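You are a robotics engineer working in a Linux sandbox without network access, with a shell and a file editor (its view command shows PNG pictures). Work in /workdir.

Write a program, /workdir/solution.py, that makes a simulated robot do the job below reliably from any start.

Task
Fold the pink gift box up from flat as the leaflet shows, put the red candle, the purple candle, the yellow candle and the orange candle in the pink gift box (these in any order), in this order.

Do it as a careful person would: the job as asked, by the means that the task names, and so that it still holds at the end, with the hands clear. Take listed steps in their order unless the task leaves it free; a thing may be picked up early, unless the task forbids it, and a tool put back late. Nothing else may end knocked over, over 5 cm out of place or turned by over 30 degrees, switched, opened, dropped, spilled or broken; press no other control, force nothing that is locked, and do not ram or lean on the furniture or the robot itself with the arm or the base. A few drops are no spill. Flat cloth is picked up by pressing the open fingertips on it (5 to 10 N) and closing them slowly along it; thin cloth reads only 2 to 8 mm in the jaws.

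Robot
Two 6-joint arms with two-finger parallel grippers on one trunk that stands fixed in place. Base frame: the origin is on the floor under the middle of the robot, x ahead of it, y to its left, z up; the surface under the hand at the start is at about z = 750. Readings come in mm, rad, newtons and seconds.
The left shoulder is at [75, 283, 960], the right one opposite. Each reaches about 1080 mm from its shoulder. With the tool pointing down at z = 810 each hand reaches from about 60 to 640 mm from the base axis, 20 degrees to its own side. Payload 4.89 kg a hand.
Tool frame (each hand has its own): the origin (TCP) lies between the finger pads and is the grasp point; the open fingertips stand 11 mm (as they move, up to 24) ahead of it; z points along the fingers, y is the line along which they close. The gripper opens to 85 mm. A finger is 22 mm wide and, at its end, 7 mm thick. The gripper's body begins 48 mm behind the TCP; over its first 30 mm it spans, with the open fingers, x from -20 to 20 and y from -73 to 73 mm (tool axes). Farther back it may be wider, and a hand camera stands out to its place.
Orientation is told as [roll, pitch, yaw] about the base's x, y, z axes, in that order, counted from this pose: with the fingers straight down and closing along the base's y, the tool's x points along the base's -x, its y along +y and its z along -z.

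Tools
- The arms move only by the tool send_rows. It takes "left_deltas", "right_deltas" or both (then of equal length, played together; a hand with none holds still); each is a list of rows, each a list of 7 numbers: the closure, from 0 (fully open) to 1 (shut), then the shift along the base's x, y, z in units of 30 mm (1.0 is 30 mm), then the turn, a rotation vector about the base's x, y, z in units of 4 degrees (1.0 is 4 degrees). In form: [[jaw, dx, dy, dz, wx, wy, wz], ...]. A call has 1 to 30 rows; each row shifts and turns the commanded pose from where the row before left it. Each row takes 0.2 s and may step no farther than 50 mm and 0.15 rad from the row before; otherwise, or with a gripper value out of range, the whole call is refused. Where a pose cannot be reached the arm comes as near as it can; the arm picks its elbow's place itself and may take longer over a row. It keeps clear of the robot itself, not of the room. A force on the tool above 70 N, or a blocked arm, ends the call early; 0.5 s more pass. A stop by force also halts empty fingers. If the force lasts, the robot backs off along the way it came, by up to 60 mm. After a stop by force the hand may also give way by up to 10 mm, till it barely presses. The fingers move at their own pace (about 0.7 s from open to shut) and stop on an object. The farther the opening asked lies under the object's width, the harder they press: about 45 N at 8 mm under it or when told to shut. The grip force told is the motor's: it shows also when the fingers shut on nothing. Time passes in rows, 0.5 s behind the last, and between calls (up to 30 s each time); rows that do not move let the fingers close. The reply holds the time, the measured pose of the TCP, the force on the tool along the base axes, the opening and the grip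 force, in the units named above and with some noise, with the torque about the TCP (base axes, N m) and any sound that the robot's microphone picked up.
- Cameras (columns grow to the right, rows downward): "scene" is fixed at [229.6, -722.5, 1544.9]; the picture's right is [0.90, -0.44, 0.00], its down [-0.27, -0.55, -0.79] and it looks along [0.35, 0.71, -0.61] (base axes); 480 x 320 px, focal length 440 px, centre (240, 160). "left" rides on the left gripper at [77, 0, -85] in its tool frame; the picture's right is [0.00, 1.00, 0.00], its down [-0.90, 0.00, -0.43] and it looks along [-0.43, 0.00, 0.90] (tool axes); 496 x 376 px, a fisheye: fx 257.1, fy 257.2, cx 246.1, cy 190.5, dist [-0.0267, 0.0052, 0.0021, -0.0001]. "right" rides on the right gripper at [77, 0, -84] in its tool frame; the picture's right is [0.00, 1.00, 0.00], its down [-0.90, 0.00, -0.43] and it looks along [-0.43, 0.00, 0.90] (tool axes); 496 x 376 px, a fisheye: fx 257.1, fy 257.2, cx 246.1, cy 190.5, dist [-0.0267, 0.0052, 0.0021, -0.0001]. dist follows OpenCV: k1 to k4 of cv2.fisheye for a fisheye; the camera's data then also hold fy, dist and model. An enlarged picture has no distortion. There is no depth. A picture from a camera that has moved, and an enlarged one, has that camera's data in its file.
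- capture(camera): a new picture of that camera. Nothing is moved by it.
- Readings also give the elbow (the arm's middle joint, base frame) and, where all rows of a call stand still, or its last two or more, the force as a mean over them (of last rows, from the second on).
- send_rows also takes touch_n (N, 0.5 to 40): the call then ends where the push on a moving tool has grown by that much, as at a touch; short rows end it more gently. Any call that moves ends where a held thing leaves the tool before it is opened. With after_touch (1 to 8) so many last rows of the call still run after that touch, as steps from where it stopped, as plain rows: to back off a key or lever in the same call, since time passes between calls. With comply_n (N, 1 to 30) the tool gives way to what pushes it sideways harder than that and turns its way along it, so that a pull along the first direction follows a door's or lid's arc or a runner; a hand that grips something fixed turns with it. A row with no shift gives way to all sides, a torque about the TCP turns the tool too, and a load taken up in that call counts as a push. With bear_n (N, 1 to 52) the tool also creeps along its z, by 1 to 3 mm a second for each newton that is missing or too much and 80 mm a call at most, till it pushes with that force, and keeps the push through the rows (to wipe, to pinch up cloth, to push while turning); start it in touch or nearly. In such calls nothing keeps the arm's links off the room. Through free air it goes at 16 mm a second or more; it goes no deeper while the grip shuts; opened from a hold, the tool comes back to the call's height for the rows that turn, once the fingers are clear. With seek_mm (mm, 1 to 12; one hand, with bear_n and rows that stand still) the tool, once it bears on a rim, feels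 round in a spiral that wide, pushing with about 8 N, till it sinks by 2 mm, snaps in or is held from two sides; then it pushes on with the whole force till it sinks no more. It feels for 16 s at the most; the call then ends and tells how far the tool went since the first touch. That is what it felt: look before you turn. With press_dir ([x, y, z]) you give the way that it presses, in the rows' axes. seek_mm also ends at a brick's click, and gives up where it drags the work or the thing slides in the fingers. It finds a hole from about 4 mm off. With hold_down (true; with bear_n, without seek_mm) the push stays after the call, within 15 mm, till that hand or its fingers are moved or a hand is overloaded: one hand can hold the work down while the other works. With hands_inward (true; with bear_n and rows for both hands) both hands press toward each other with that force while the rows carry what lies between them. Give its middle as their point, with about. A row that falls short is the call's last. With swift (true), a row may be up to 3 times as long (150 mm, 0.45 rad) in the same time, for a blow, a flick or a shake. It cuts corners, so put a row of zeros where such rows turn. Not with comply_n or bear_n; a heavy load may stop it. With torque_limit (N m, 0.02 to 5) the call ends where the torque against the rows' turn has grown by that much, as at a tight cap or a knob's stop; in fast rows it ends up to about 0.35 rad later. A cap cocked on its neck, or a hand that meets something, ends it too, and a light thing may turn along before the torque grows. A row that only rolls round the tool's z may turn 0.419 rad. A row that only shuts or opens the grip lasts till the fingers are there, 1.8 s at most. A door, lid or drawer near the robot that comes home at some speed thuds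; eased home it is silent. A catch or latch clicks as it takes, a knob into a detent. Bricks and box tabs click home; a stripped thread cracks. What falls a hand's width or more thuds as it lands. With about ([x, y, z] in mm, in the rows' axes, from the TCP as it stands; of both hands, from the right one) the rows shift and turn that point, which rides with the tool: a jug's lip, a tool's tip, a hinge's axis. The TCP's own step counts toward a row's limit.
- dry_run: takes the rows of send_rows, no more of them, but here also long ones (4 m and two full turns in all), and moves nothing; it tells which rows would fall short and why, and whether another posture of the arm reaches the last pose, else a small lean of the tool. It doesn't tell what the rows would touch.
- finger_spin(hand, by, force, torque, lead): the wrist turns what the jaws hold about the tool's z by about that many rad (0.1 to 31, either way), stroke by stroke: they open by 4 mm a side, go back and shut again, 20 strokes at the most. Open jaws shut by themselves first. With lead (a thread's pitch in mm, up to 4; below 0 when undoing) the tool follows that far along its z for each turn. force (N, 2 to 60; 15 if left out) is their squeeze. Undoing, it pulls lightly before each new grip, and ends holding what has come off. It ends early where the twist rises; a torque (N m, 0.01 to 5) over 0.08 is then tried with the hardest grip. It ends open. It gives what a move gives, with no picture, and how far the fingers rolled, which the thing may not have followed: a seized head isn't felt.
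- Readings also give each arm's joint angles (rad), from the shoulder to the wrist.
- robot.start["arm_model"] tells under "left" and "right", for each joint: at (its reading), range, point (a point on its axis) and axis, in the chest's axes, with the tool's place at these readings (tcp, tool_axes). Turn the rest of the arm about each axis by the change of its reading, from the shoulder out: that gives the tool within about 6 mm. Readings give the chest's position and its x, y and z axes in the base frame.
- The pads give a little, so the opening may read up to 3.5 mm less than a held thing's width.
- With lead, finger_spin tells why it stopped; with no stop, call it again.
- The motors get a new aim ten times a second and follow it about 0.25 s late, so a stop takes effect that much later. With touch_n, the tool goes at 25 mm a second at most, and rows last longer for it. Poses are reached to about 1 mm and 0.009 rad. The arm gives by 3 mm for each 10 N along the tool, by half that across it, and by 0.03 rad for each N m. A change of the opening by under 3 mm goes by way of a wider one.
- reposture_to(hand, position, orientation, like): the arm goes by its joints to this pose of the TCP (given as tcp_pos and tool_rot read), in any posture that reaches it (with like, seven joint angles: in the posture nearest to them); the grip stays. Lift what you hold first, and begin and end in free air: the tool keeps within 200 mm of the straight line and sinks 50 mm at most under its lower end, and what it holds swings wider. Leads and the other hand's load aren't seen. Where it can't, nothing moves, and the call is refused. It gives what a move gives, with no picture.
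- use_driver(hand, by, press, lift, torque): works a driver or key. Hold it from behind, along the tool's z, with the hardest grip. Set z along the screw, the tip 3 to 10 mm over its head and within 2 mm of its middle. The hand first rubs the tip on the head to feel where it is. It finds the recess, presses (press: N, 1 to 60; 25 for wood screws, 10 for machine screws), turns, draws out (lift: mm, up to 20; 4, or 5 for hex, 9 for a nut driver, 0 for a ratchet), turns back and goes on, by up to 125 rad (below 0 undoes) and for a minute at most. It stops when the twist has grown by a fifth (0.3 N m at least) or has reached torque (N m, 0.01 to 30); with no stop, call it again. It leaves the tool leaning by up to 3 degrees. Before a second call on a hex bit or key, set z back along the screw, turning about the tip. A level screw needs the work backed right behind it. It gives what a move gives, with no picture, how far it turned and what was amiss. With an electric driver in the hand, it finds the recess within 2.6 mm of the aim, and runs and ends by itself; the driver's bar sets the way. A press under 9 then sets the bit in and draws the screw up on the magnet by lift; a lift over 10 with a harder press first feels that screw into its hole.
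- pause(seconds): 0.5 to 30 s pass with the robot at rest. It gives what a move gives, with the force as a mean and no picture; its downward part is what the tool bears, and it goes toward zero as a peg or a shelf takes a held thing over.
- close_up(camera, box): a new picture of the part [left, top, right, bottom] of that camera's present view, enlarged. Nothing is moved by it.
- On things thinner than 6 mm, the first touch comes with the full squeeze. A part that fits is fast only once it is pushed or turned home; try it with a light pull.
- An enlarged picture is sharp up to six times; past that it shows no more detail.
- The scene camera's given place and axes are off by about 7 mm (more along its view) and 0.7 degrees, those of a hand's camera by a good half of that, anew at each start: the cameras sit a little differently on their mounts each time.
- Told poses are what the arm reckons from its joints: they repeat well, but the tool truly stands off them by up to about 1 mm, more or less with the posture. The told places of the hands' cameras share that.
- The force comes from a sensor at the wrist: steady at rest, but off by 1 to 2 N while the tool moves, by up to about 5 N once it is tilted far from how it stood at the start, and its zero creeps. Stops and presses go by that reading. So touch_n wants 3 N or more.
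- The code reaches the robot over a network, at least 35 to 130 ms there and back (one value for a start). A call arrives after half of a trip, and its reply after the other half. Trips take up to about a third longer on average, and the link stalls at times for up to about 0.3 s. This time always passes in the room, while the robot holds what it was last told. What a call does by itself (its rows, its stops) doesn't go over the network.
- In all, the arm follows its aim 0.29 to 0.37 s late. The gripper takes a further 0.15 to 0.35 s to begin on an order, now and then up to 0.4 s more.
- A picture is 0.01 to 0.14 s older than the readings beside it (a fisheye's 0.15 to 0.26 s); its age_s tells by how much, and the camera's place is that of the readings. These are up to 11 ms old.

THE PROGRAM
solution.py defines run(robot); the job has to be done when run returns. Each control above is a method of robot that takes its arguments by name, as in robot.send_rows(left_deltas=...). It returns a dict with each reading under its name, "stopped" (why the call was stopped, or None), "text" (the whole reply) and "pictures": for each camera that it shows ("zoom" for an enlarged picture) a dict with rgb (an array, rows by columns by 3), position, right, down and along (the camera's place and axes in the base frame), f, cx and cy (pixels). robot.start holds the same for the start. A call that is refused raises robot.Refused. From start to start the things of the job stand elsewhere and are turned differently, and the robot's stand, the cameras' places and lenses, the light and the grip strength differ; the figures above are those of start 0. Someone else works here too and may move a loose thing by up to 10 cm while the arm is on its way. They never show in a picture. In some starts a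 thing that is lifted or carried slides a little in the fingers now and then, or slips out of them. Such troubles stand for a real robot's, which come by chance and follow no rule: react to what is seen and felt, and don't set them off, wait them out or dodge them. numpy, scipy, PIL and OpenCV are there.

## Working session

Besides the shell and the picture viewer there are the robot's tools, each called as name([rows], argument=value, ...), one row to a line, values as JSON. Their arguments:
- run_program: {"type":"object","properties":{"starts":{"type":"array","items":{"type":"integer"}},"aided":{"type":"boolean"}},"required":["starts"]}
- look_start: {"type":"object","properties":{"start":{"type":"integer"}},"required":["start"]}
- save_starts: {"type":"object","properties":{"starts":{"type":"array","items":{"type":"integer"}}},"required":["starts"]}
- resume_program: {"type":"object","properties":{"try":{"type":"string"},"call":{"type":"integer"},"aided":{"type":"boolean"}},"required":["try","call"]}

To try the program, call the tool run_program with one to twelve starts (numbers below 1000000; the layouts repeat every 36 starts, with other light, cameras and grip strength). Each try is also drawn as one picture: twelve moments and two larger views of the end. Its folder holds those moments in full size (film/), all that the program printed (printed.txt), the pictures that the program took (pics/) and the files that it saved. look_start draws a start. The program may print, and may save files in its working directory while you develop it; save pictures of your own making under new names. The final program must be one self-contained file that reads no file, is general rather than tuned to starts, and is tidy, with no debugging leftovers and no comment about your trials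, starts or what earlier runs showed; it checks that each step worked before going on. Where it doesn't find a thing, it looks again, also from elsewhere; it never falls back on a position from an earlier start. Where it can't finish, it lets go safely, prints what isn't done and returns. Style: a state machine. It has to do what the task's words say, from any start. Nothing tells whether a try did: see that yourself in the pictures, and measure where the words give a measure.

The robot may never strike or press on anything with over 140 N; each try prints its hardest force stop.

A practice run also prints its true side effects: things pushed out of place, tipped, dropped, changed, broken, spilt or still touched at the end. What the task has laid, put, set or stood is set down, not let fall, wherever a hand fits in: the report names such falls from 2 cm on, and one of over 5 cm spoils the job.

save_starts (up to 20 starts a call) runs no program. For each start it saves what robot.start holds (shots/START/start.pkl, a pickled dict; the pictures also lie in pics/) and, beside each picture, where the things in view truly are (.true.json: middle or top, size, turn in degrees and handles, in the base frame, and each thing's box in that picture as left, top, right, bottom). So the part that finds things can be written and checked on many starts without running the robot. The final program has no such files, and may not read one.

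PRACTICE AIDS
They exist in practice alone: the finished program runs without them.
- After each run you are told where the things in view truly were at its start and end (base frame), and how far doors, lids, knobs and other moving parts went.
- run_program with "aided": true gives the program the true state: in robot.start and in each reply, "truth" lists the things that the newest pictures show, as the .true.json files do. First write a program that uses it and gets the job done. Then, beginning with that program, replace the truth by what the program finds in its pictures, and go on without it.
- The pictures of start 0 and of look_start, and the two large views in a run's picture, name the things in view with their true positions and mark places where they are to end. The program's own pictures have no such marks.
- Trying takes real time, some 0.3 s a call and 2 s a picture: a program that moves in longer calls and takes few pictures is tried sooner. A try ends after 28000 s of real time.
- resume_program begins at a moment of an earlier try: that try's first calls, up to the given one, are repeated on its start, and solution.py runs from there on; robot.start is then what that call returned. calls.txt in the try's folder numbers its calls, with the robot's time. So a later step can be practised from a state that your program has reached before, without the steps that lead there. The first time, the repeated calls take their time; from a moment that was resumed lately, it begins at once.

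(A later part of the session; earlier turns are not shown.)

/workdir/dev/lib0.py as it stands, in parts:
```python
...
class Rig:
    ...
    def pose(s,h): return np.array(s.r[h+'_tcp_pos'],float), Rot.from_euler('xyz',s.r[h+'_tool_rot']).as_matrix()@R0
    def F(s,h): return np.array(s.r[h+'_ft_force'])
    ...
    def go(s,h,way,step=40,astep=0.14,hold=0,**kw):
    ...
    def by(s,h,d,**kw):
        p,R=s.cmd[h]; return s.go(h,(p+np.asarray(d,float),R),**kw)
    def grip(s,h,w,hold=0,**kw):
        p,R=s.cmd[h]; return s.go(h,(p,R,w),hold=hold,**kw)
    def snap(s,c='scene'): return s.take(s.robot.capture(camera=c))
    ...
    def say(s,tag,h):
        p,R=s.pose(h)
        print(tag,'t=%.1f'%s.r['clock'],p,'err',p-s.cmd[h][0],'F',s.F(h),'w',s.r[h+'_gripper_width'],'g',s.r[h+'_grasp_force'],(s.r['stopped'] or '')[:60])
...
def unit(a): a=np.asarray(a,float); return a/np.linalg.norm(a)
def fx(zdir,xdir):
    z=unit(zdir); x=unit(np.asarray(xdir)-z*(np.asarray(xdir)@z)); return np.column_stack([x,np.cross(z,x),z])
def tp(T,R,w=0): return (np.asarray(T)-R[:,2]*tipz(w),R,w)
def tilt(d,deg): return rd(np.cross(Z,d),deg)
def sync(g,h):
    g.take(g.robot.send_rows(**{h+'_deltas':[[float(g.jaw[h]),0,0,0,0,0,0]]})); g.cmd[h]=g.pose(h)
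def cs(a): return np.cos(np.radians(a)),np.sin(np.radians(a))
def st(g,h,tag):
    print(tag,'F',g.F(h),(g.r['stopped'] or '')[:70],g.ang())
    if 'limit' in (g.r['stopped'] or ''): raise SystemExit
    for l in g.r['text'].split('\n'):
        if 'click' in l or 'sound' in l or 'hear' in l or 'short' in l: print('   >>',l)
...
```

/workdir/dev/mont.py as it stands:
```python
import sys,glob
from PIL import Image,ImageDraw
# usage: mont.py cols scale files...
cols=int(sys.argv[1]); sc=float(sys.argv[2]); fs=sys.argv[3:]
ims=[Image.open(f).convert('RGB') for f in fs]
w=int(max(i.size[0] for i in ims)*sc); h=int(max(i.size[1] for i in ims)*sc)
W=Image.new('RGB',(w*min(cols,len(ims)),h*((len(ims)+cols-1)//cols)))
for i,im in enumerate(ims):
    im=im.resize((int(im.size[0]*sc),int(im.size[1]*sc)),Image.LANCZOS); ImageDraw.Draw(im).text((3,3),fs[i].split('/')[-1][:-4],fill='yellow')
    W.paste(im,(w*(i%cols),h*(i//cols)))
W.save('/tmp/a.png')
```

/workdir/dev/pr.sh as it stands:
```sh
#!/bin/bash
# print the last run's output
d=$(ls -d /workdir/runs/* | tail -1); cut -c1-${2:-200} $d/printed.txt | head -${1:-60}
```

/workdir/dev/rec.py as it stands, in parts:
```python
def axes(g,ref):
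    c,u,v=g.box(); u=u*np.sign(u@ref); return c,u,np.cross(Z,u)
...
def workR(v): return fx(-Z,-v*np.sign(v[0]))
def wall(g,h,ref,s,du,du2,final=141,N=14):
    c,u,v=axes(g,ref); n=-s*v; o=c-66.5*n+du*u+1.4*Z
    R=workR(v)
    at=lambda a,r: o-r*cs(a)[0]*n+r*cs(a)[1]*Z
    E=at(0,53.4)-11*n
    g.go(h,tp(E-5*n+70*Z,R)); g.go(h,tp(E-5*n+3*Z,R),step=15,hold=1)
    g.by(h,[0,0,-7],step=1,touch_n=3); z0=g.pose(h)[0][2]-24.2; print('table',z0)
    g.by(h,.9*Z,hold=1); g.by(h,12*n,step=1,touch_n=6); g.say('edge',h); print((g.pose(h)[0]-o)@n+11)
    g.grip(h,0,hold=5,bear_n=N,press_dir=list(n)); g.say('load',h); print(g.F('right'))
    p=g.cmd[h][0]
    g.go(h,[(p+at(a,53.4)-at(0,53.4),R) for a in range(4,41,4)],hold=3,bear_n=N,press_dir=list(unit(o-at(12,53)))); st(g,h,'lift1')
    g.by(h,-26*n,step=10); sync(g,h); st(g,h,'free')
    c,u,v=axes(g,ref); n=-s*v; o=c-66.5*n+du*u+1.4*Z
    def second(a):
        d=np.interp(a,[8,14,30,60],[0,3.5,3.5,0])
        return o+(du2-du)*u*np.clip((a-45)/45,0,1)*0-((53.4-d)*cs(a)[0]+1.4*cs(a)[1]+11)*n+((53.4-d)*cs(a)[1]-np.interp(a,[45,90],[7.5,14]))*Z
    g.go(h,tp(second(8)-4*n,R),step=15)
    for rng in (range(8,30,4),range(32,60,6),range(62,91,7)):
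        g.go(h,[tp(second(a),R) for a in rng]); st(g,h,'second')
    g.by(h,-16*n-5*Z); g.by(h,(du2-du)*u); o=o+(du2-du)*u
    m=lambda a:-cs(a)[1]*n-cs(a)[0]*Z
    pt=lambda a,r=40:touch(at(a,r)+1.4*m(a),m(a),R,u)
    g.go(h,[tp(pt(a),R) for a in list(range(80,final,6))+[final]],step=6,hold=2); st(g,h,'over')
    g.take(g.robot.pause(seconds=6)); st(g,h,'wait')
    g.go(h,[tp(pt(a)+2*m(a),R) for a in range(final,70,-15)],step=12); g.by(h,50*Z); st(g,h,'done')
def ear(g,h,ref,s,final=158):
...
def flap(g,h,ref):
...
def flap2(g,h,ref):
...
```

run_program(starts=[3], aided=true)

```text
start 3: the program ran to its end; ended at 119 s after 64 calls; force stops 0; side effects: gift box is still touched; gift box left front ear is still touched; picture: runs/021_start3/film.png
truly, at the start (base frame, mm): pink gift box middle [496.0, 197.0, 751.0], turned -110.0 degrees; red candle middle [525.0, 496.0, 769.0], turned -157.0 degrees; pink gift box inside top [500.0, 195.0, 753.0], turned -110.0 degrees; purple candle middle [725.0, 350.0, 769.0], turned 96.0 degrees; yellow candle middle [408.0, -153.0, 769.0], turned 86.0 degrees; orange candle middle [556.0, -116.0, 769.0], turned -178.0 degrees; pink gift box left front ear middle [451.0, 345.0, 751.0], turned to 0.0 degrees (shut 90.0, open 0.0); pink gift box left outer wall middle [538.0, 314.0, 751.0], turned to 0.0 degrees (shut 90.0, open 0.0); pink gift box left wall top middle [548.0, 342.0, 751.0], turned to 0.0 degrees (shut 90.0, open 0.0); pink gift box left inner wall middle [558.0, 370.0, 751.0], turned to 0.0 degrees (shut 90.0, open 0.0); pink gift box front wall middle [408.0, 228.0, 751.0], turned to 0.0 degrees (shut 90.0, open 0.0); pink gift box right back ear middle [541.0, 49.0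, 751.0], turned to 0.0 degrees (shut 90.0, open 0.0); pink gift box right inner wall middle [434.0, 23.0, 751.0], turned to 0.0 degrees (shut 90.0, open 0.0); pink gift box right wall top middle [444.0, 51.0, 751.0], turned to 0.0 degrees (shut 90.0, open 0.0); pink gift box right outer wall middle [454.0, 79.0, 751.0], turned to 0.0 degrees (shut 90.0, open 0.0); pink gift box left back ear middle [624.0, 283.0, 751.0], turned to 0.0 degrees (shut 90.0, open 0.0)
truly, at the end (base frame, mm): pink gift box middle [506.0, 193.0, 751.0], turned -115.0 degrees; red candle middle [525.0, 496.0, 769.0], turned -157.0 degrees; pink gift box inside top [509.0, 191.0, 753.0], turned -115.0 degrees; purple candle middle [725.0, 350.0, 769.0], turned 96.0 degrees; yellow candle middle [408.0, -153.0, 769.0], turned 86.0 degrees; orange candle middle [556.0, -116.0, 769.0], turned -178.0 degrees; pink gift box left front ear middle [515.0, 326.0, 769.0], turned to -3.6 degrees (shut 90.0, open 0.0); pink gift box right outer wall middle [452.0, 80.0, 751.0], turned to 0.1 degrees (shut 90.0, open 0.0); pink gift box left outer wall middle [559.0, 306.0, 751.0], turned to 0.0 degrees (shut 90.0, open 0.0); pink gift box front wall middle [464.0, 213.0, 769.0], turned to 139.1 degrees (shut 90.0, open 0.0); pink gift box right front ear middle [407.0, 102.0, 771.0], turned to -8.3 degrees (shut 90.0, open 0.0); pink gift box left wall top middle [572.0, 333.0, 752.0], turned to 0.5 degrees (shut 90.0, open 0.0); pink gift box left back ear middle [587.0, 261.0, 783.0], turned to 86.9 degrees (shut 90.0, open 0.0); pink gift box back wall middle [572.0, 161.0, 777.0], turned to 75.7 degrees (shut 90.0, open 0.0); pink gift box right back ear middle [519.0, 49.0, 776.0], turned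 to -1.0 degrees (shut 90.0, open 0.0); pink gift box right wall top middle [439.0, 53.0, 752.0], turned to -0.0 degrees (shut 90.0, open 0.0)
truly, parts that move: pink gift box left front ear turns from 90 (shut) to 0 (open) degrees: 0 at the start, -3.6 to 0.1 on the way, -3.6 at the end; pink gift box left outer wall turns from 90 (shut) to 0 (open) degrees: 0 at the start, -0.1 to 0.3 on the way, 0 at the end; pink gift box left wall top turns from 90 (shut) to 0 (open) degrees: 0 at the start, 0 to 0.5 on the way, 0.5 at the end; pink gift box left inner wall turns from 90 (shut) to 0 (open) degrees: 0 at the start, 0 to 0 on the way, -0 at the end; pink gift box front wall turns from 90 (shut) to 0 (open) degrees: 0 at the start, 0 to 139.1 on the way, 139.1 at the end; pink gift box right back ear turns from 90 (shut) to 0 (open) degrees: 0 at the start, -3.9 to 0 on the way, -1 at the end; pink gift box right inner wall turns from 90 (shut) to 0 (open) degrees: 0 at the start, 0 to 0 on the way, -0 at the end; pink gift box right wall top turns from 90 (shut) to 0 (open) degrees: 0 at the start, 0 to 0 on the way, -0 at the end
box [496.0, 197.0, 751.0] -110.0 t0 | bw=11
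free F [-0.4  0.   0. ]  box [496.0, 197.0, 751.0] -109.0 t0 | bw=11
second F [ 5.4 -0.7 -0.9]  box [497.0, 197.0, 751.0] -109.0 t0 | bw=26.9
second F [ 5.8 -0.9 -1.3]  box [497.0, 197.0, 751.0] -109.0 t0 | bw=52.2
second F [ 2.9 -1.   0.9]  box [497.0, 197.0, 751.0] -109.0 t0 | bw=87.4
over F [ 4.9 -0.5  4. ]  box [497.0, 198.0, 751.0] -109.0 t0 | bw=136 lbe=-2.9 rbe=-2.9
wait F [ 4.9 -0.2  4.2]  box [497.0, 198.0, 751.0] -109.0 t0 | bw=136.4 lbe=-3.9 rbe=-3.9
done F [-0.4 -0.4 -0.4]  box [497.0, 198.0, 751.0] -109.0 t0 | bw=80
table 750.0
edge t=60.1 [372.1 236.4 774.7] err [0. 0. 0.] F [-2.6  1.2 -0.1] w 0.0 g 20.6 stopped in row 9 (left hand): the force on the tool changed 
-53.097087223509504
load t=62.0 [372.8 236.4 774.6] err [0. 0. 0.] F [-12.4   5.4   1.6] w 0.0 g 20.9 
[-4.2 -3.4 38. ]
lift1 F [-0.2 -0.2 -0.3]  box [499.0, 197.0, 751.0] -110.0 t0 | bw=79.9 fw=7.4
free F [ 0.1 -0.1  0. ]  box [499.0, 197.0, 751.0] -110.0 t0 | bw=79.9 fw=7.4
second F [-9.8  4.6  0.1]  box [499.0, 197.0, 751.0] -110.0 t0 | bw=79.9 fw=23.8
second F [-8.6  3.4  4.3]  box [499.0, 197.0, 751.0] -110.0 t0 | bw=79.9 fw=52.5
second F [-3.7  0.8  1.8]  box [499.0, 197.0, 751.0] -110.0 t0 | bw=79.9 fw=89.9
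over F [-11.4   3.9  10.7]  box [500.0, 197.0, 751.0] -110.0 t0 | bw=79.9 fw=133
wait F [-8.9  3.4 10.2]  box [500.0, 197.0, 751.0] -111.0 t0 | bw=79.9 fw=133.2
done F [ 0.   0.5 -0.7]  box [500.0, 197.0, 751.0] -111.0 t0 | bw=79.9 fw=133.2
ear-8 F [-0.3  0.  -0.7]  box [500.0, 197.0, 751.0] -111.0 t0 | bw=80 fw=133.1 lbe=4.3
ear28 F [ 1.3 -0.4 -0.8]  box [500.0, 197.0, 751.0] -111.0 t0 | bw=89.7 fw=133.1 lbe=22.5
ear64 F [ 1.1  0.3 -0.8]  box [500.0, 197.0, 751.0] -111.0 t0 | bw=90.6 fw=133.1 lbe=60.9
ear100 F [ 0.6  0.9 -0.1]  box [500.0, 197.0, 751.0] -111.0 t0 | bw=89.7 fw=133 lbe=90.9
earover F [-0.6  0.7 -0.3]  box [500.0, 197.0, 751.0] -111.0 t0 | bw=75.9 fw=133 lbe=148.2
wait F [-0.5  0.4 -0.4]  box [500.0, 197.0, 751.0] -111.0 t0 | bw=75.7 fw=133 lbe=148
eardone F [-0.5  0.2 -1. ]  box [500.0, 197.0, 751.0] -111.0 t0 | bw=75.7 fw=132.9 lbe=87
ear-8 F [ 0.1  0.1 -0.1]  box [500.0, 197.0, 751.0] -111.0 t0 | bw=75.7 fw=132.9 lbe=87?
ear28 F [-3.7  1.8 -0.3]  box [500.0, 197.0, 751.0] -111.0 t0 | bw=75.7 fw=132.9 lbe=87?
ear64 F [-7.5  7.7  4.6]  box [503.0, 195.0, 751.0] -113.0 t0 | bw=75.7 fw=135.3 lbe=87? rfe=-1.6
ear100 F [-8.7 13.  12.5]  box [506.0, 193.0, 751.0] -115.0 t0 | bw=75.7 fw=139.1 lbe=86.9 lfe=-3.5 rfe=-8.2
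```

```bash
cd /workdir; dev/pr.sh 46 150;  python3 dev/mont.py 3 1 $(ls $(ls -d runs/* | tail -1)/pics/*.png | tail -6)
```

```text
hold t=7.8 [475.4 141.6 778.1] err [0. 0. 0.] F [-7.1 -5.5 39.6] w 0.0 g 21.2 
table 750.0
edge t=18.5 [617.  148.  775.4] err [0. 0. 0.] F [2.2 0.2 0.4] w 0.0 g 21.1 stopped in row 9 (left hand): the force on the tool changed 
-52.96179413805262
load t=20.4 [616.5 148.1 775.7] err [0. 0. 0.] F [13.  -3.1 -0.2] w 0.0 g 20.7 
[-6.9 -4.8 39.3]
lift1 F [ 0.7  0.  -0.3]  box [496.0, 197.0, 751.0] -110.0 t0 | bw=11
free F [-0.4  0.   0. ]  box [496.0, 197.0, 751.0] -109.0 t0 | bw=11
second F [ 5.4 -0.7 -0.9]  box [497.0, 197.0, 751.0] -109.0 t0 | bw=26.9
second F [ 5.8 -0.9 -1.3]  box [497.0, 197.0, 751.0] -109.0 t0 | bw=52.2
second F [ 2.9 -1.   0.9]  box [497.0, 197.0, 751.0] -109.0 t0 | bw=87.4
over F [ 4.9 -0.5  4. ]  box [497.0, 198.0, 751.0] -109.0 t0 | bw=136 lbe=-2.9 rbe=-2.9
wait F [ 4.9 -0.2  4.2]  box [497.0, 198.0, 751.0] -109.0 t0 | bw=136.4 lbe=-3.9 rbe=-3.9
done F [-0.4 -0.4 -0.4]  box [497.0, 198.0, 751.0] -109.0 t0 | bw=80
table 750.0
edge t=60.1 [372.1 236.4 774.7] err [0. 0. 0.] F [-2.6  1.2 -0.1] w 0.0 g 20.6 stopped in row 9 (left hand): the force on the tool changed 
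-53.097087223509504
load t=62.0 [372.8 236.4 774.6] err [0. 0. 0.] F [-12.4   5.4   1.6] w 0.0 g 20.9 
[-4.2 -3.4 38. ]
lift1 F [-0.2 -0.2 -0.3]  box [499.0, 197.0, 751.0] -110.0 t0 | bw=79.9 fw=7.4
free F [ 0.1 -0.1  0. ]  box [499.0, 197.0, 751.0] -110.0 t0 | bw=79.9 fw=7.4
second F [-9.8  4.6  0.1]  box [499.0, 197.0, 751.0] -110.0 t0 | bw=79.9 fw=23.8
second F [-8.6  3.4  4.3]  box [499.0, 197.0, 751.0] -110.0 t0 | bw=79.9 fw=52.5
second F [-3.7  0.8  1.8]  box [499.0, 197.0, 751.0] -110.0 t0 | bw=79.9 fw=89.9
over F [-11.4   3.9  10.7]  box [500.0, 197.0, 751.0] -110.0 t0 | bw=79.9 fw=133
wait F [-8.9  3.4 10.2]  box [500.0, 197.0, 751.0] -111.0 t0 | bw=79.9 fw=133.2
done F [ 0.   0.5 -0.7]  box [500.0, 197.0, 751.0] -111.0 t0 | bw=79.9 fw=133.2
ear-8 F [-0.3  0.  -0.7]  box [500.0, 197.0, 751.0] -111.0 t0 | bw=80 fw=133.1 lbe=4.3
ear28 F [ 1.3 -0.4 -0.8]  box [500.0, 197.0, 751.0] -111.0 t0 | bw=89.7 fw=133.1 lbe=22.5
ear64 F [ 1.1  0.3 -0.8]  box [500.0, 197.0, 751.0] -111.0 t0 | bw=90.6 fw=133.1 lbe=60.9
ear100 F [ 0.6  0.9 -0.1]  box [500.0, 197.0, 751.0] -111.0 t0 | bw=89.7 fw=133 lbe=90.9
earover F [-0.6  0.7 -0.3]  box [500.0, 197.0, 751.0] -111.0 t0 | bw=75.9 fw=133 lbe=148.2
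wait F [-0.5  0.4 -0.4]  box [500.0, 197.0, 751.0] -111.0 t0 | bw=75.7 fw=133 lbe=148
eardone F [-0.5  0.2 -1. ]  box [500.0, 197.0, 751.0] -111.0 t0 | bw=75.7 fw=132.9 lbe=87
ear-8 F [ 0.1  0.1 -0.1]  box [500.0, 197.0, 751.0] -111.0 t0 | bw=75.7 fw=132.9 lbe=87?
ear28 F [-3.7  1.8 -0.3]  box [500.0, 197.0, 751.0] -111.0 t0 | bw=75.7 fw=132.9 lbe=87?
ear64 F [-7.5  7.7  4.6]  box [503.0, 195.0, 751.0] -113.0 t0 | bw=75.7 fw=135.3 lbe=87? rfe=-1.6
ear100 F [-8.7 13.  12.5]  box [506.0, 193.0, 751.0] -115.0 t0 | bw=75.7 fw=139.1 lbe=86.9 lfe=-3.5 rfe=-8.2
```

```bash
cd /workdir; python3 - <<'E'
s=open('dev/rec.py').read()
a=s.index("def wall("); b=s.index("    m=lambda a:")
s=s[:a]+'''def holdL(g,H,T,d,x,leandeg,N):
    R=tilt(d,leandeg)@fx(-Z,x)
    T=T+(2.8+max(7*cs(leandeg)[1],13*cs(leandeg)[1]-6*cs(leandeg)[0]))*Z
    g.go(H,tp(T+80*Z,R)); g.go(H,tp(T+4*Z,R),step=15,hold=1)
    g.grip(H,0,hold=6,bear_n=N,hold_down=True,press_dir=[0,0,-1]); g.say('hold',H)
def wall(g,h,ref,s,du,du2,final=146,N=14):
    c,u,v=axes(g,ref); n=-s*v; o=c-66.5*n+du*u+1.4*Z
    R=fx(-Z,u)
    at=lambda a,r: o-r*cs(a)[0]*n+r*cs(a)[1]*Z
    E=at(0,53.4)-7*n
    g.go(h,tp(E-5*n+70*Z,R)); g.go(h,tp(E-5*n+3*Z,R),step=15,hold=1)
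    g.by(h,[0,0,-7],step=1,touch_n=3); z0=g.pose(h)[0][2]-24.2; print('table',z0)
    g.by(h,.6*Z,hold=1); g.by(h,12*n,step=1,touch_n=6); g.say('edge',h); print((g.pose(h)[0]-o)@n+7)
    g.grip(h,0,hold=4,bear_n=N,press_dir=list(n)); g.say('load',h); print(g.F('right'))
    p=g.cmd[h][0]
    g.go(h,[(p+at(a,53.4)-at(0,53.4),R) for a in range(4,45,5)],hold=3,bear_n=N,press_dir=list(unit(o-at(12,53)))); st(g,h,'lift1')
    g.by(h,-30*n,step=10); sync(g,h); st(g,h,'free')
    c,u,v=axes(g,ref); n=-s*v; o=c-66.5*n+du*u+1.4*Z
    def second(a):
        d=np.interp(a,[8,14,30,60],[0,3.5,3.5,0])
        return o-((53.4-d)*cs(a)[0]+1.4*cs(a)[1]+13)*n+((53.4-d)*cs(a)[1]-np.interp(a,[45,90],[12,18]))*Z
    g.go(h,tp(second(14)-7*n,R),step=15)
    for rng in (range(14,30,4),range(32,60,6),range(62,91,7)):
        g.go(h,[tp(second(a),R) for a in rng]); st(g,h,'second')
    g.by(h,-16*n-5*Z); g.by(h,(du2-du)*u); o=o+(du2-du)*u
'''+s[b:]
open('dev/rec.py','w').write(s)
E
cat > dev/e9.py <<'E'
def run(robot):
    g=Rig(robot); h='left'; H='right'; ref=np.array([0,1.,0]); c,u,v=axes(g,ref)
    s=np.sign(v[0])
    holdL(g,H,c-45*u,-u,-s*v,35,40); g.snap('right')
    wall(g,h,ref,s,-15,45)
    g.snap('right')
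    g.by(h,40*Z)
    g.go(h,tp(c+70*u-s*120*v+130*Z,fx(-Z,u)))
    wall(g,h,ref,-s,-15,45)
    g.snap('right')
    g.go(h,tp(c+120*u+120*Z,workR(v))); g.snap('left')
    ear(g,h,ref,s); ear(g,h,ref,-s)
    g.snap('right'); g.snap('left')
    flap(g,h,ref); flap2(g,h,ref)
E
cat dev/lib0.py dev/rec.py dev/e9.py > solution.py
```

```text
(no output)
```

run_program(starts=[3], aided=true)

```text
start 3: the program ran to its end; ended at 170 s after 96 calls; force stops 0; side effects: gift box is still touched; picture: runs/022_start3/film.png
truly, at the start (base frame, mm): pink gift box middle [496.0, 197.0, 751.0], turned -110.0 degrees; red candle middle [525.0, 496.0, 769.0], turned -157.0 degrees; pink gift box inside top [500.0, 195.0, 753.0], turned -110.0 degrees; purple candle middle [725.0, 350.0, 769.0], turned 96.0 degrees; yellow candle middle [408.0, -153.0, 769.0], turned 86.0 degrees; orange candle middle [556.0, -116.0, 769.0], turned -178.0 degrees; pink gift box left front ear middle [451.0, 345.0, 751.0], turned to 0.0 degrees (shut 90.0, open 0.0); pink gift box left outer wall middle [538.0, 314.0, 751.0], turned to 0.0 degrees (shut 90.0, open 0.0); pink gift box left wall top middle [548.0, 342.0, 751.0], turned to 0.0 degrees (shut 90.0, open 0.0); pink gift box left inner wall middle [558.0, 370.0, 751.0], turned to 0.0 degrees (shut 90.0, open 0.0); pink gift box front wall middle [408.0, 228.0, 751.0], turned to 0.0 degrees (shut 90.0, open 0.0); pink gift box right back ear middle [541.0, 49.0, 751.0], turned to 0.0 degrees (shut 90.0, open 0.0); pink gift box right inner wall middle [434.0, 23.0, 751.0], turned to 0.0 degrees (shut 90.0, open 0.0); pink gift box right wall top middle [444.0, 51.0, 751.0], turned to 0.0 degrees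 (shut 90.0, open 0.0); pink gift box right outer wall middle [454.0, 79.0, 751.0], turned to 0.0 degrees (shut 90.0, open 0.0); pink gift box left back ear middle [624.0, 283.0, 751.0], turned to 0.0 degrees (shut 90.0, open 0.0)
truly, at the end (base frame, mm): pink gift box middle [498.0, 197.0, 751.0], turned -110.0 degrees; red candle middle [525.0, 496.0, 769.0], turned -157.0 degrees; pink gift box inside top [502.0, 196.0, 753.0], turned -110.0 degrees; purple candle middle [725.0, 350.0, 769.0], turned 96.0 degrees; yellow candle middle [408.0, -153.0, 769.0], turned 86.0 degrees; orange candle middle [556.0, -116.0, 769.0], turned -178.0 degrees; pink gift box right outer wall middle [456.0, 79.0, 752.0], turned to 0.1 degrees (shut 90.0, open 0.0); pink gift box left back ear middle [572.0, 273.0, 783.0], turned to 87.0 degrees (shut 90.0, open 0.0); pink gift box left front ear middle [490.0, 303.0, 783.0], turned to 86.3 degrees (shut 90.0, open 0.0); pink gift box front wall middle [430.0, 221.0, 778.0], turned to 77.5 degrees (shut 90.0, open 0.0); pink gift box back wall middle [566.0, 172.0, 777.0], turned to 76.7 degrees (shut 90.0, open 0.0); pink gift box right front ear middle [388.0, 104.0, 776.0], turned to -0.7 degrees (shut 90.0, open 0.0); pink gift box right back ear middle [524.0, 55.0, 776.0], turned to -0.6 degrees (shut 90.0, open 0.0); pink gift box right wall top middle [446.0, 51.0, 752.0], turned to -0.0 degrees (shut 90.0, open 0.0); pink gift box left outer wall middle [540.0, 315.0, 752.0], turned to 0.2 degrees (shut 90.0, open 0.0); pink gift box right inner wall middle [436.0, 23.0, 752.0], turned to -0.0 degrees (shut 90.0, open 0.0)
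truly, parts that move: pink gift box left front ear turns from 90 (shut) to 0 (open) degrees: 0 at the start, -8.6 to 147.1 on the way, 86.3 at the end; pink gift box left outer wall turns from 90 (shut) to 0 (open) degrees: 0 at the start, 0 to 14.5 on the way, 0.2 at the end; pink gift box left wall top turns from 90 (shut) to 0 (open) degrees: 0 at the start, -0.3 to 12.2 on the way, -0.2 at the end; pink gift box left inner wall turns from 90 (shut) to 0 (open) degrees: 0 at the start, -0.1 to 11.1 on the way, -0.1 at the end; pink gift box front wall turns from 90 (shut) to 0 (open) degrees: 0 at the start, 0 to 138.7 on the way, 77.5 at the end; pink gift box right back ear turns from 90 (shut) to 0 (open) degrees: 0 at the start, -7.1 to 0 on the way, -0.6 at the end; pink gift box right inner wall turns from 90 (shut) to 0 (open) degrees: 0 at the start, 0 to 0 on the way, -0 at the end; pink gift box right wall top turns from 90 (shut) to 0 (open) degrees: 0 at the start, 0 to 0 on the way, -0 at the end
.0, 751.0] -110.0 t0 | bw=90.2 fw=81.3 lbe=60
ear100 F [ 1.   1.  -0.2]  box [498.0, 197.0, 751.0] -110.0 t0 | bw=89.5 fw=81.3 lbe=91.3
earover F [-0.1  0.8  0. ]  box [498.0, 197.0, 751.0] -110.0 t0 | bw=76.8 fw=81.3 lbe=148.1
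wait F [-0.1  1.1 -0.1]  box [498.0, 197.0, 751.0] -110.0 t0 | bw=76.8 fw=81.3 lbe=148.1
eardone F [ 0.2  0.7 -0.3]  box [498.0, 197.0, 751.0] -110.0 t0 | bw=76.7 fw=81.3 lbe=87.1
ear-8 F [-1.   0.3  0.2]  box [498.0, 197.0, 751.0] -110.0 t0 | bw=76.7 fw=81.8 lbe=87.1? lfe=5
ear28 F [-0.6  1.1 -1.2]  box [498.0, 197.0, 751.0] -110.0 t0 | bw=76.7 fw=89.4 lbe=87.1? lfe=25.3
ear64 F [-0.3  1.3  0.2]  box [498.0, 197.0, 751.0] -110.0 t0 | bw=76.7 fw=89.5 lbe=87.1 lfe=62.3
ear100 F [ 0.   1.2 -0.5]  box [498.0, 197.0, 751.0] -110.0 t0 | bw=76.7 fw=88.6 lbe=87.1 lfe=90.2
earover F [-0.2  0.7 -0.2]  box [498.0, 197.0, 751.0] -110.0 t0 | bw=76.7 fw=77.6 lbe=87.1 lfe=147.1
wait F [0.2 0.8 0.1]  box [498.0, 197.0, 751.0] -110.0 t0 | bw=76.7 fw=77.6 lbe=87 lfe=146.9
eardone F [-0.2  0.  -0.7]  box [498.0, 197.0, 751.0] -110.0 t0 | bw=76.7 fw=77.5 lbe=87 lfe=86.3
edge t=141.5 [571.7 399.3 774. ] err [0. 0. 0.] F [1.9 1.8 1. ] w 0.0 g 24.9 stopped in row 11 (left hand): the force on the tool changed
110.00670174809105
load t=142.8 [571.7 399.4 774. ] err [0.  0.1 0. ] F [1.8 2.2 0.8] w 0.0 g 25.2 
load t=145.1 [571.7 399.2 774. ] err [0.6 1.4 0. ] F [1.9 4.3 0.7] w 0.0 g 24.4 
load t=147.4 [571.5 398.9 774. ] err [0.7 2.1 0. ] F [2.7 6.7 0.5] w 0.0 g 24.9 
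lift F [1.2 7.2 1. ]  box [498.0, 197.0, 751.0] -110.0 t0 | bw=76.7 fw=77.5 lbe=87 lfe=86.3? liw=8.4 low=3.9 lwt=8.8
lift F [ 1.1  3.6 -0.5]  box [498.0, 197.0, 751.0] -110.0 t0 | bw=76.7 fw=77.5 lbe=87 lfe=86.3? liw=11.1 low=14.5 lwt=12.2
lift F [ 0.4  0.4 -0.4]  box [498.0, 197.0, 751.0] -110.0 t0 | bw=76.7 fw=77.5 lbe=87 lfe=86.3?
free F [-0.2 -0.3 -0.7]  box [498.0, 197.0, 751.0] -110.0 t0 | bw=76.7 fw=77.5 lbe=87? lfe=86.3?
second F [-0.1  0.7 -0.5]  box [498.0, 197.0, 751.0] -110.0 t0 | bw=76.7 fw=77.5 lbe=87 lfe=86.3?
second F [-0.1  0.1 -0.5]  box [498.0, 197.0, 751.0] -110.0 t0 | bw=76.7 fw=77.5 lbe=87 lfe=86.3?
second F [ 0.6  0.4 -0.6]  box [498.0, 197.0, 751.0] -110.0 t0 | bw=76.7 fw=77.5 lbe=87 lfe=86.3
roll F [-0.3  0.5  0.1]  box [498.0, 197.0, 751.0] -110.0 t0 | bw=76.7 fw=77.5 lbe=87 lfe=86.3
roll F [0.5 0.8 0.3]  box [498.0, 197.0, 751.0] -110.0 t0 | bw=76.7 fw=77.5 lbe=87 lfe=86.3
roll F [ 0.  -0.3 -0.1]  box [498.0, 197.0, 751.0] -110.0 t0 | bw=76.7 fw=77.5 lbe=87 lfe=86.3
```

```bash
cd /workdir; dev/pr.sh 46 150;  python3 dev/mont.py 3 1 $(ls $(ls -d runs/* | tail -1)/pics/*.png | tail -6)
```

```text
hold t=6.3 [475.8 141.4 773.5] err [0. 0. 0.] F [-7.1 -4.8 40.8] w 0.0 g 25.1 
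table 750.1999999999999
edge t=18.7 [608.8 140.4 774.8] err [0. 0. 0.] F [1.2 0.3 0.7] w 0.0 g 24.9 stopped in row 11 (left hand): the force on the tool changed
-51.85566773688321
load t=20.4 [607.2 141.  776.1] err [0. 0. 0.] F [10.6 -5.2 -0.8] w 0.0 g 25.1 
[-6.6 -4.  40.5]
lift1 F [ 0.6  0.3 -0.1]  box [496.0, 197.0, 751.0] -109.0 t0 | bw=15.5
free F [-0.5  0.  -0.5]  box [496.0, 197.0, 751.0] -109.0 t0 | bw=15.5
second F [ 3.8 -3.6 -0.5]  box [496.0, 197.0, 751.0] -109.0 t0 | bw=27.5
second F [ 5.3 -1.1 -0.8]  box [496.0, 197.0, 751.0] -109.0 t0 | bw=49.7
second F [ 3.5 -2.1  2.1]  box [496.0, 197.0, 751.0] -109.0 t0 | bw=87.2
over F [ 7.2 -3.1  2.5]  box [496.0, 197.0, 751.0] -109.0 t0 | bw=137.9 lbe=-6.4 rbe=-6.4
wait F [ 6.8 -2.7  3. ]  box [496.0, 197.0, 751.0] -109.0 t0 | bw=138 lbe=-7.1 rbe=-7.1
done F [-0.4  0.2 -0.3]  box [496.0, 197.0, 751.0] -109.0 t0 | bw=80.9
table 749.6999999999999
edge t=60.8 [372.5 223.6 773.9] err [0. 0. 0.] F [-2.5  1.7 -0.5] w 0.0 g 25.2 stopped in row 11 (left hand): the force on the tool changed
-51.931656995076004
load t=62.5 [373.9 222.9 774.2] err [0. 0. 0.] F [-11.8   4.5   2.8] w 0.0 g 25.1 
[-3.9 -2.6 39.1]
lift1 F [0.2 0.1 0. ]  box [497.0, 197.0, 751.0] -109.0 t0 | bw=80.9 fw=13.2
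free F [-0.1  0.  -0.2]  box [497.0, 197.0, 751.0] -109.0 t0 | bw=80.9 fw=13.2
second F [-7.7  3.5  1.3]  box [497.0, 197.0, 751.0] -109.0 t0 | bw=80.9 fw=23.5
second F [-7.5  4.6  2.9]  box [497.0, 197.0, 751.0] -109.0 t0 | bw=80.9 fw=50.5
second F [-3.5  1.7  2.2]  box [497.0, 197.0, 751.0] -109.0 t0 | bw=80.9 fw=88
over F [-9.3  2.6  3. ]  box [498.0, 197.0, 751.0] -110.0 t0 | bw=80.9 fw=138.6 lfe=-7.8 rfe=-7.8
wait F [-7.6  2.3  2.8]  box [498.0, 197.0, 751.0] -110.0 t0 | bw=80.9 fw=138.7 lfe=-8.6 rfe=-8.6
done F [ 0.1 -0.2 -0.3]  box [498.0, 197.0, 751.0] -110.0 t0 | bw=80.9 fw=81.3
ear-8 F [ 0.1  0.  -0.2]  box [498.0, 197.0, 751.0] -110.0 t0 | bw=80.9 fw=81.3 lbe=3.1
ear28 F [ 1.1 -0.3 -1.2]  box [498.0, 197.0, 751.0] -110.0 t0 | bw=89.7 fw=81.3 lbe=22
ear64 F [ 0.8  0.  -0.6]  box [498.0, 197.0, 751.0] -110.0 t0 | bw=90.2 fw=81.3 lbe=60
ear100 F [ 1.   1.  -0.2]  box [498.0, 197.0, 751.0] -110.0 t0 | bw=89.5 fw=81.3 lbe=91.3
earover F [-0.1  0.8  0. ]  box [498.0, 197.0, 751.0] -110.0 t0 | bw=76.8 fw=81.3 lbe=148.1
wait F [-0.1  1.1 -0.1]  box [498.0, 197.0, 751.0] -110.0 t0 | bw=76.8 fw=81.3 lbe=148.1
eardone F [ 0.2  0.7 -0.3]  box [498.0, 197.0, 751.0] -110.0 t0 | bw=76.7 fw=81.3 lbe=87.1
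ear-8 F [-1.   0.3  0.2]  box [498.0, 197.0, 751.0] -110.0 t0 | bw=76.7 fw=81.8 lbe=87.1? lfe=5
ear28 F [-0.6  1.1 -1.2]  box [498.0, 197.0, 751.0] -110.0 t0 | bw=76.7 fw=89.4 lbe=87.1? lfe=25.3
ear64 F [-0.3  1.3  0.2]  box [498.0, 197.0, 751.0] -110.0 t0 | bw=76.7 fw=89.5 lbe=87.1 lfe=62.3
ear100 F [ 0.   1.2 -0.5]  box [498.0, 197.0, 751.0] -110.0 t0 | bw=76.7 fw=88.6 lbe=87.1 lfe=90.2
earover F [-0.2  0.7 -0.2]  box [498.0, 197.0, 751.0] -110.0 t0 | bw=76.7 fw=77.6 lbe=87.1 lfe=147.1
wait F [0.2 0.8 0.1]  box [498.0, 197.0, 751.0] -110.0 t0 | bw=76.7 fw=77.6 lbe=87 lfe=146.9
eardone F [-0.2  0.  -0.7]  box [498.0, 197.0, 751.0] -110.0 t0 | bw=76.7 fw=77.5 lbe=87 lfe=86.3
edge t=141.5 [571.7 399.3 774. ] err [0. 0. 0.] F [1.9 1.8 1. ] w 0.0 g 24.9 stopped in row 11 (left hand): the force on the tool changed
110.00670174809105
load t=142.8 [571.7 399.4 774. ] err [0.  0.1 0. ] F [1.8 2.2 0.8] w 0.0 g 25.2 
load t=145.1 [571.7 399.2 774. ] err [0.6 1.4 0. ] F [1.9 4.3 0.7] w 0.0 g 24.4 
load t=147.4 [571.5 398.9 774. ] err [0.7 2.1 0. ] F [2.7 6.7 0.5] w 0.0 g 24.9 
```

```bash
cd /workdir; grep -n capture runs/022_start3/calls.txt; cat > dev/e11.py <<'E'
def run(robot):
    g=Rig(robot); g.jaw={'left':1,'right':1}; g.snap('right'); g.snap('left'); h='left'; H='right'; ref=np.array([0,1.,0]); c,u,v=axes(g,ref)
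    R=workR(v); o=c+98.3*u; L=112.
    E=o+(L+7)*u
    g.go(h,tp(E+4*u+90*Z,R)); g.go(h,tp(E+4*u+4*Z,R),step=15,hold=1)
    g.by(h,[0,0,-7],step=1,touch_n=3); g.by(h,.6*Z); g.by(h,-12*u,step=1,touch_n=5); g.say('edge',h); print((g.pose(h)[0]-o)@u-7)
    g.by(h,-1.5*u)
    p=g.cmd[h][0]; r0=108.5
    def at(a): 
        r=np.interp(a,[0,10,26,45,60,80,95,110,122],[r0,r0-1.5,102,98,95,92,88,82,72]); return p+(r*cs(a)[0]-r0)*u+r*cs(a)[1]*Z
    for k,a0 in enumerate(range(2,122,15)):
        g.go(h,[(at(a),R) for a in range(a0,a0+15,3)]); st(g,h,'a%d'%(a0+12))
        if k>1: g.snap('right')
E
cat dev/lib0.py dev/rec.py dev/e11.py > solution.py
```

```text
4:4 6.4 s capture
24:24 47.4 s capture
46:46 89.0 s capture
48:48 92.1 s capture
69:69 133.3 s capture
70:70 133.3 s capture
85:85 155.7 s capture
90:90 163.9 s capture
92:92 166.0 s capture
94:94 167.9 s capture
96:96 169.8 s capture
```

resume_program(try="022_start3", call=68, aided=true)

```text
start 3: the program ran to its end; ended at 157 s after 22 calls; force stops 0; side effects: gift box is still touched; picture: runs/023_start3/film.png
truly, at the start (base frame, mm): pink gift box middle [496.0, 197.0, 751.0], turned -110.0 degrees; red candle middle [525.0, 496.0, 769.0], turned -157.0 degrees; pink gift box inside top [500.0, 195.0, 753.0], turned -110.0 degrees; purple candle middle [725.0, 350.0, 769.0], turned 96.0 degrees; yellow candle middle [408.0, -153.0, 769.0], turned 86.0 degrees; orange candle middle [556.0, -116.0, 769.0], turned -178.0 degrees; pink gift box left front ear middle [451.0, 345.0, 751.0], turned to 0.0 degrees (shut 90.0, open 0.0); pink gift box left outer wall middle [538.0, 314.0, 751.0], turned to 0.0 degrees (shut 90.0, open 0.0); pink gift box left wall top middle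 [548.0, 342.0, 751.0], turned to 0.0 degrees (shut 90.0, open 0.0); pink gift box left inner wall middle [558.0, 370.0, 751.0], turned to 0.0 degrees (shut 90.0, open 0.0); pink gift box front wall middle [408.0, 228.0, 751.0], turned to 0.0 degrees (shut 90.0, open 0.0); pink gift box right back ear middle [541.0, 49.0, 751.0], turned to 0.0 degrees (shut 90.0, open 0.0); pink gift box right inner wall middle [434.0, 23.0, 751.0], turned to 0.0 degrees (shut 90.0, open 0.0); pink gift box right wall top middle [444.0, 51.0, 751.0], turned to 0.0 degrees (shut 90.0, open 0.0); pink gift box right outer wall middle [454.0, 79.0, 751.0], turned to 0.0 degrees (shut 90.0, open 0.0); pink gift box left back ear middle [624.0, 283.0, 751.0], turned to 0.0 degrees (shut 90.0, open 0.0)
truly, at the end (base frame, mm): pink gift box middle [498.0, 197.0, 751.0], turned -110.0 degrees; red candle middle [525.0, 496.0, 769.0], turned -157.0 degrees; pink gift box inside top [502.0, 196.0, 753.0], turned -110.0 degrees; purple candle middle [725.0, 350.0, 769.0], turned 96.0 degrees; yellow candle middle [408.0, -153.0, 769.0], turned 86.0 degrees; orange candle middle [556.0, -116.0, 769.0], turned -178.0 degrees; pink gift box right outer wall middle [456.0, 79.0, 752.0], turned to 0.1 degrees (shut 90.0, open 0.0); pink gift box left back ear middle [572.0, 273.0, 783.0], turned to 87.0 degrees (shut 90.0, open 0.0); pink gift box left front ear middle [490.0, 303.0, 783.0], turned to 86.3 degrees (shut 90.0, open 0.0); pink gift box front wall middle [430.0, 221.0, 778.0], turned to 77.5 degrees (shut 90.0, open 0.0); pink gift box back wall middle [566.0, 173.0, 777.0], turned to 76.7 degrees (shut 90.0, open 0.0); pink gift box right front ear middle [388.0, 104.0, 776.0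], turned to -0.7 degrees (shut 90.0, open 0.0); pink gift box right back ear middle [524.0, 55.0, 776.0], turned to -0.6 degrees (shut 90.0, open 0.0); pink gift box right wall top middle [446.0, 51.0, 752.0], turned to -0.0 degrees (shut 90.0, open 0.0); pink gift box left outer wall middle [540.0, 315.0, 752.0], turned to 0.0 degrees (shut 90.0, open 0.0); pink gift box left wall top middle [550.0, 343.0, 752.0], turned to -0.0 degrees (shut 90.0, open 0.0)
truly, parts that move: pink gift box left front ear turns from 90 (shut) to 0 (open) degrees: 0 at the start, -8.6 to 147.1 on the way, 86.3 at the end; pink gift box left outer wall turns from 90 (shut) to 0 (open) degrees: 0 at the start, 0 to 0.1 on the way, 0 at the end; pink gift box left wall top turns from 90 (shut) to 0 (open) degrees: 0 at the start, 0 to 0 on the way, -0 at the end; pink gift box left inner wall turns from 90 (shut) to 0 (open) degrees: 0 at the start, 0 to 0 on the way, -0 at the end; pink gift box front wall turns from 90 (shut) to 0 (open) degrees: 0 at the start, 0 to 138.7 on the way, 77.5 at the end; pink gift box right back ear turns from 90 (shut) to 0 (open) degrees: 0 at the start, -7.1 to 0 on the way, -0.6 at the end; pink gift box right inner wall turns from 90 (shut) to 0 (open) degrees: 0 at the start, 0 to 0 on the way, -0 at the end; pink gift box right wall top turns from 90 (shut) to 0 (open) degrees: 0 at the start, 0 to 0 on the way, -0 at the end
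edge t=142.3 [572.3 397.  776.9] err [0. 0. 0.] F [-0.1 -2.2  3. ] w 0.0 g 24.8 stopped in row 11 (left hand): the force on the tool changed
108.05062080627881
a14 F [-0.4  0.3 -0.9]  box [498.0, 197.0, 751.0] -110.0 t0 | bw=76.7 fw=77.5 lbe=87 lfe=86.3?
a29 F [ 0.2  0.1 -0.5]  box [498.0, 197.0, 751.0] -110.0 t0 | bw=76.7 fw=77.5 lbe=87 lfe=86.3?
a44 F [-0.2 -0.1 -0.7]  box [498.0, 197.0, 751.0] -110.0 t0 | bw=76.7 fw=77.5 lbe=87 lfe=86.3?
a59 F [-0.7  0.4 -0.7]  box [498.0, 197.0, 751.0] -110.0 t0 | bw=76.7 fw=77.5 lbe=87 lfe=86.3
a74 F [-0.8 -0.4 -0.2]  box [498.0, 197.0, 751.0] -110.0 t0 | bw=76.7 fw=77.5 lbe=87 lfe=86.3
a89 F [ 0.3  0.4 -0.7]  box [498.0, 197.0, 751.0] -110.0 t0 | bw=76.7 fw=77.5 lbe=87 lfe=86.3
a104 F [ 0.1  0.6 -0.5]  box [498.0, 197.0, 751.0] -110.0 t0 | bw=76.7 fw=77.5 lbe=87 lfe=86.3
a119 F [-0.4  0.3 -0.9]  box [498.0, 197.0, 751.0] -110.0 t0 | bw=76.7 fw=77.5 lbe=87 lfe=86.3
```

```bash
cd /workdir; python3 dev/mont.py 3 1 $(ls $(ls -d runs/* | tail -1)/pics/*.png | tail -6)
```

```text
(no output)
```

View /tmp/a.png

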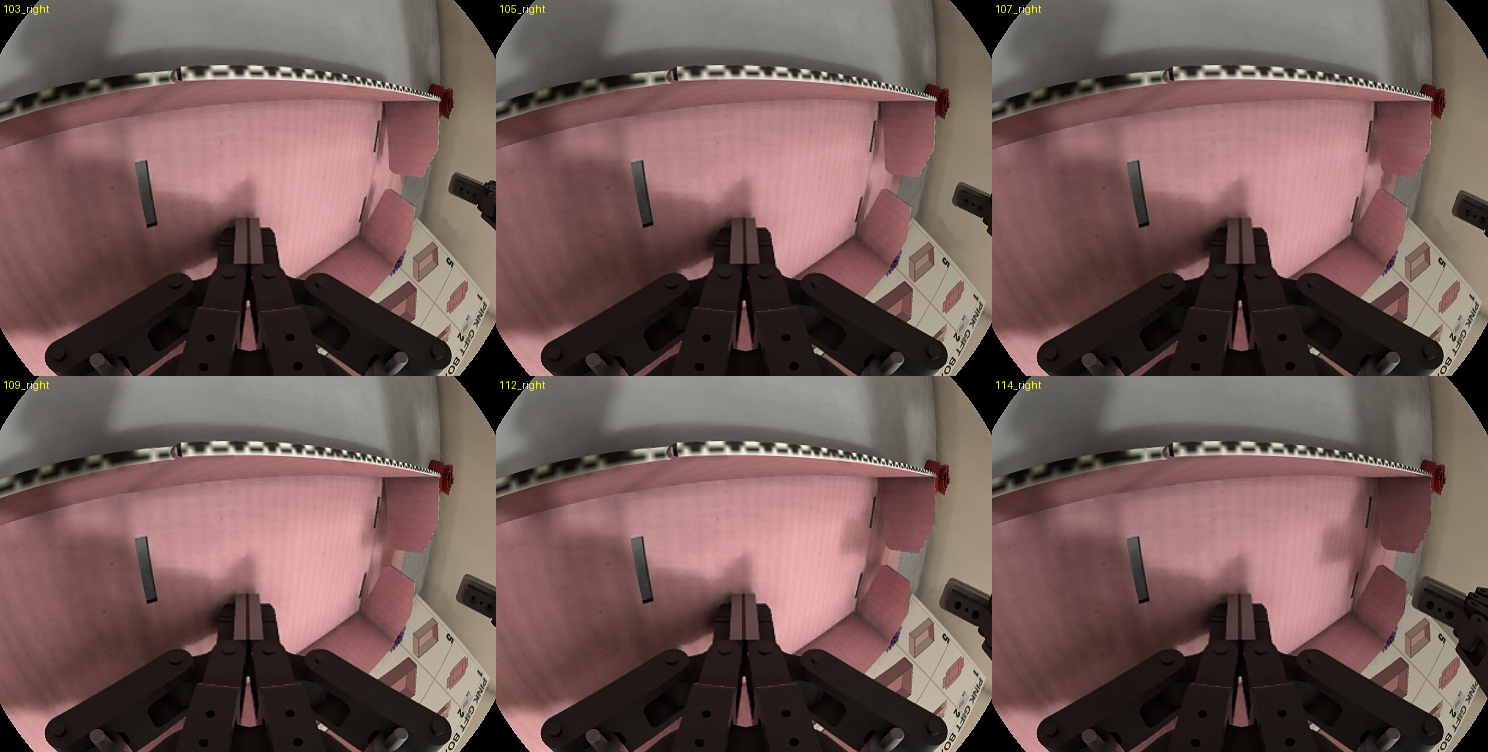

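```bash
cd /workdir; cat > dev/e12.py <<'E'
def run(robot):
    g=Rig(robot); g.jaw={'left':1,'right':1}; g.snap('right'); h='left'; H='right'; ref=np.array([0,1.,0]); c,u,v=axes(g,ref)
    o=c+98.3*u; L=112.
    for R,hw in ((workR(v),7),(fx(-Z,-u),11)):
      E=o+(L+hw)*u
      g.go(h,tp(E+7*u+90*Z,R)); g.go(h,tp(E+7*u+4*Z,R),step=15,hold=1)
      g.by(h,[0,0,-7],step=1,touch_n=3); g.say('table',h); 
      for dz in (0,.6,1.2,1.8):
        g.go(h,tp(E+3*u+(dz+.5)*Z,R),hold=1); g.go(h,tp(E+1*u+dz*Z,R),hold=1); out=[]
        for i in range(7):
            g.by(h,-u,hold=2); p=g.pose(h)[0]; F=np.array(g.r[h+'_mean force']); out.append('%.1f,%.1f:%.0f,%.0f'%((p-o)@u-hw,p[2]-774.2,F@u,F[2]))
        print(hw,dz,' | '.join(out))
        g.by(h,9*u+1*Z)
      g.by(h,80*Z)
E
cat dev/lib0.py dev/rec.py dev/e12.py > solution.py
```

```text
(no output)
```

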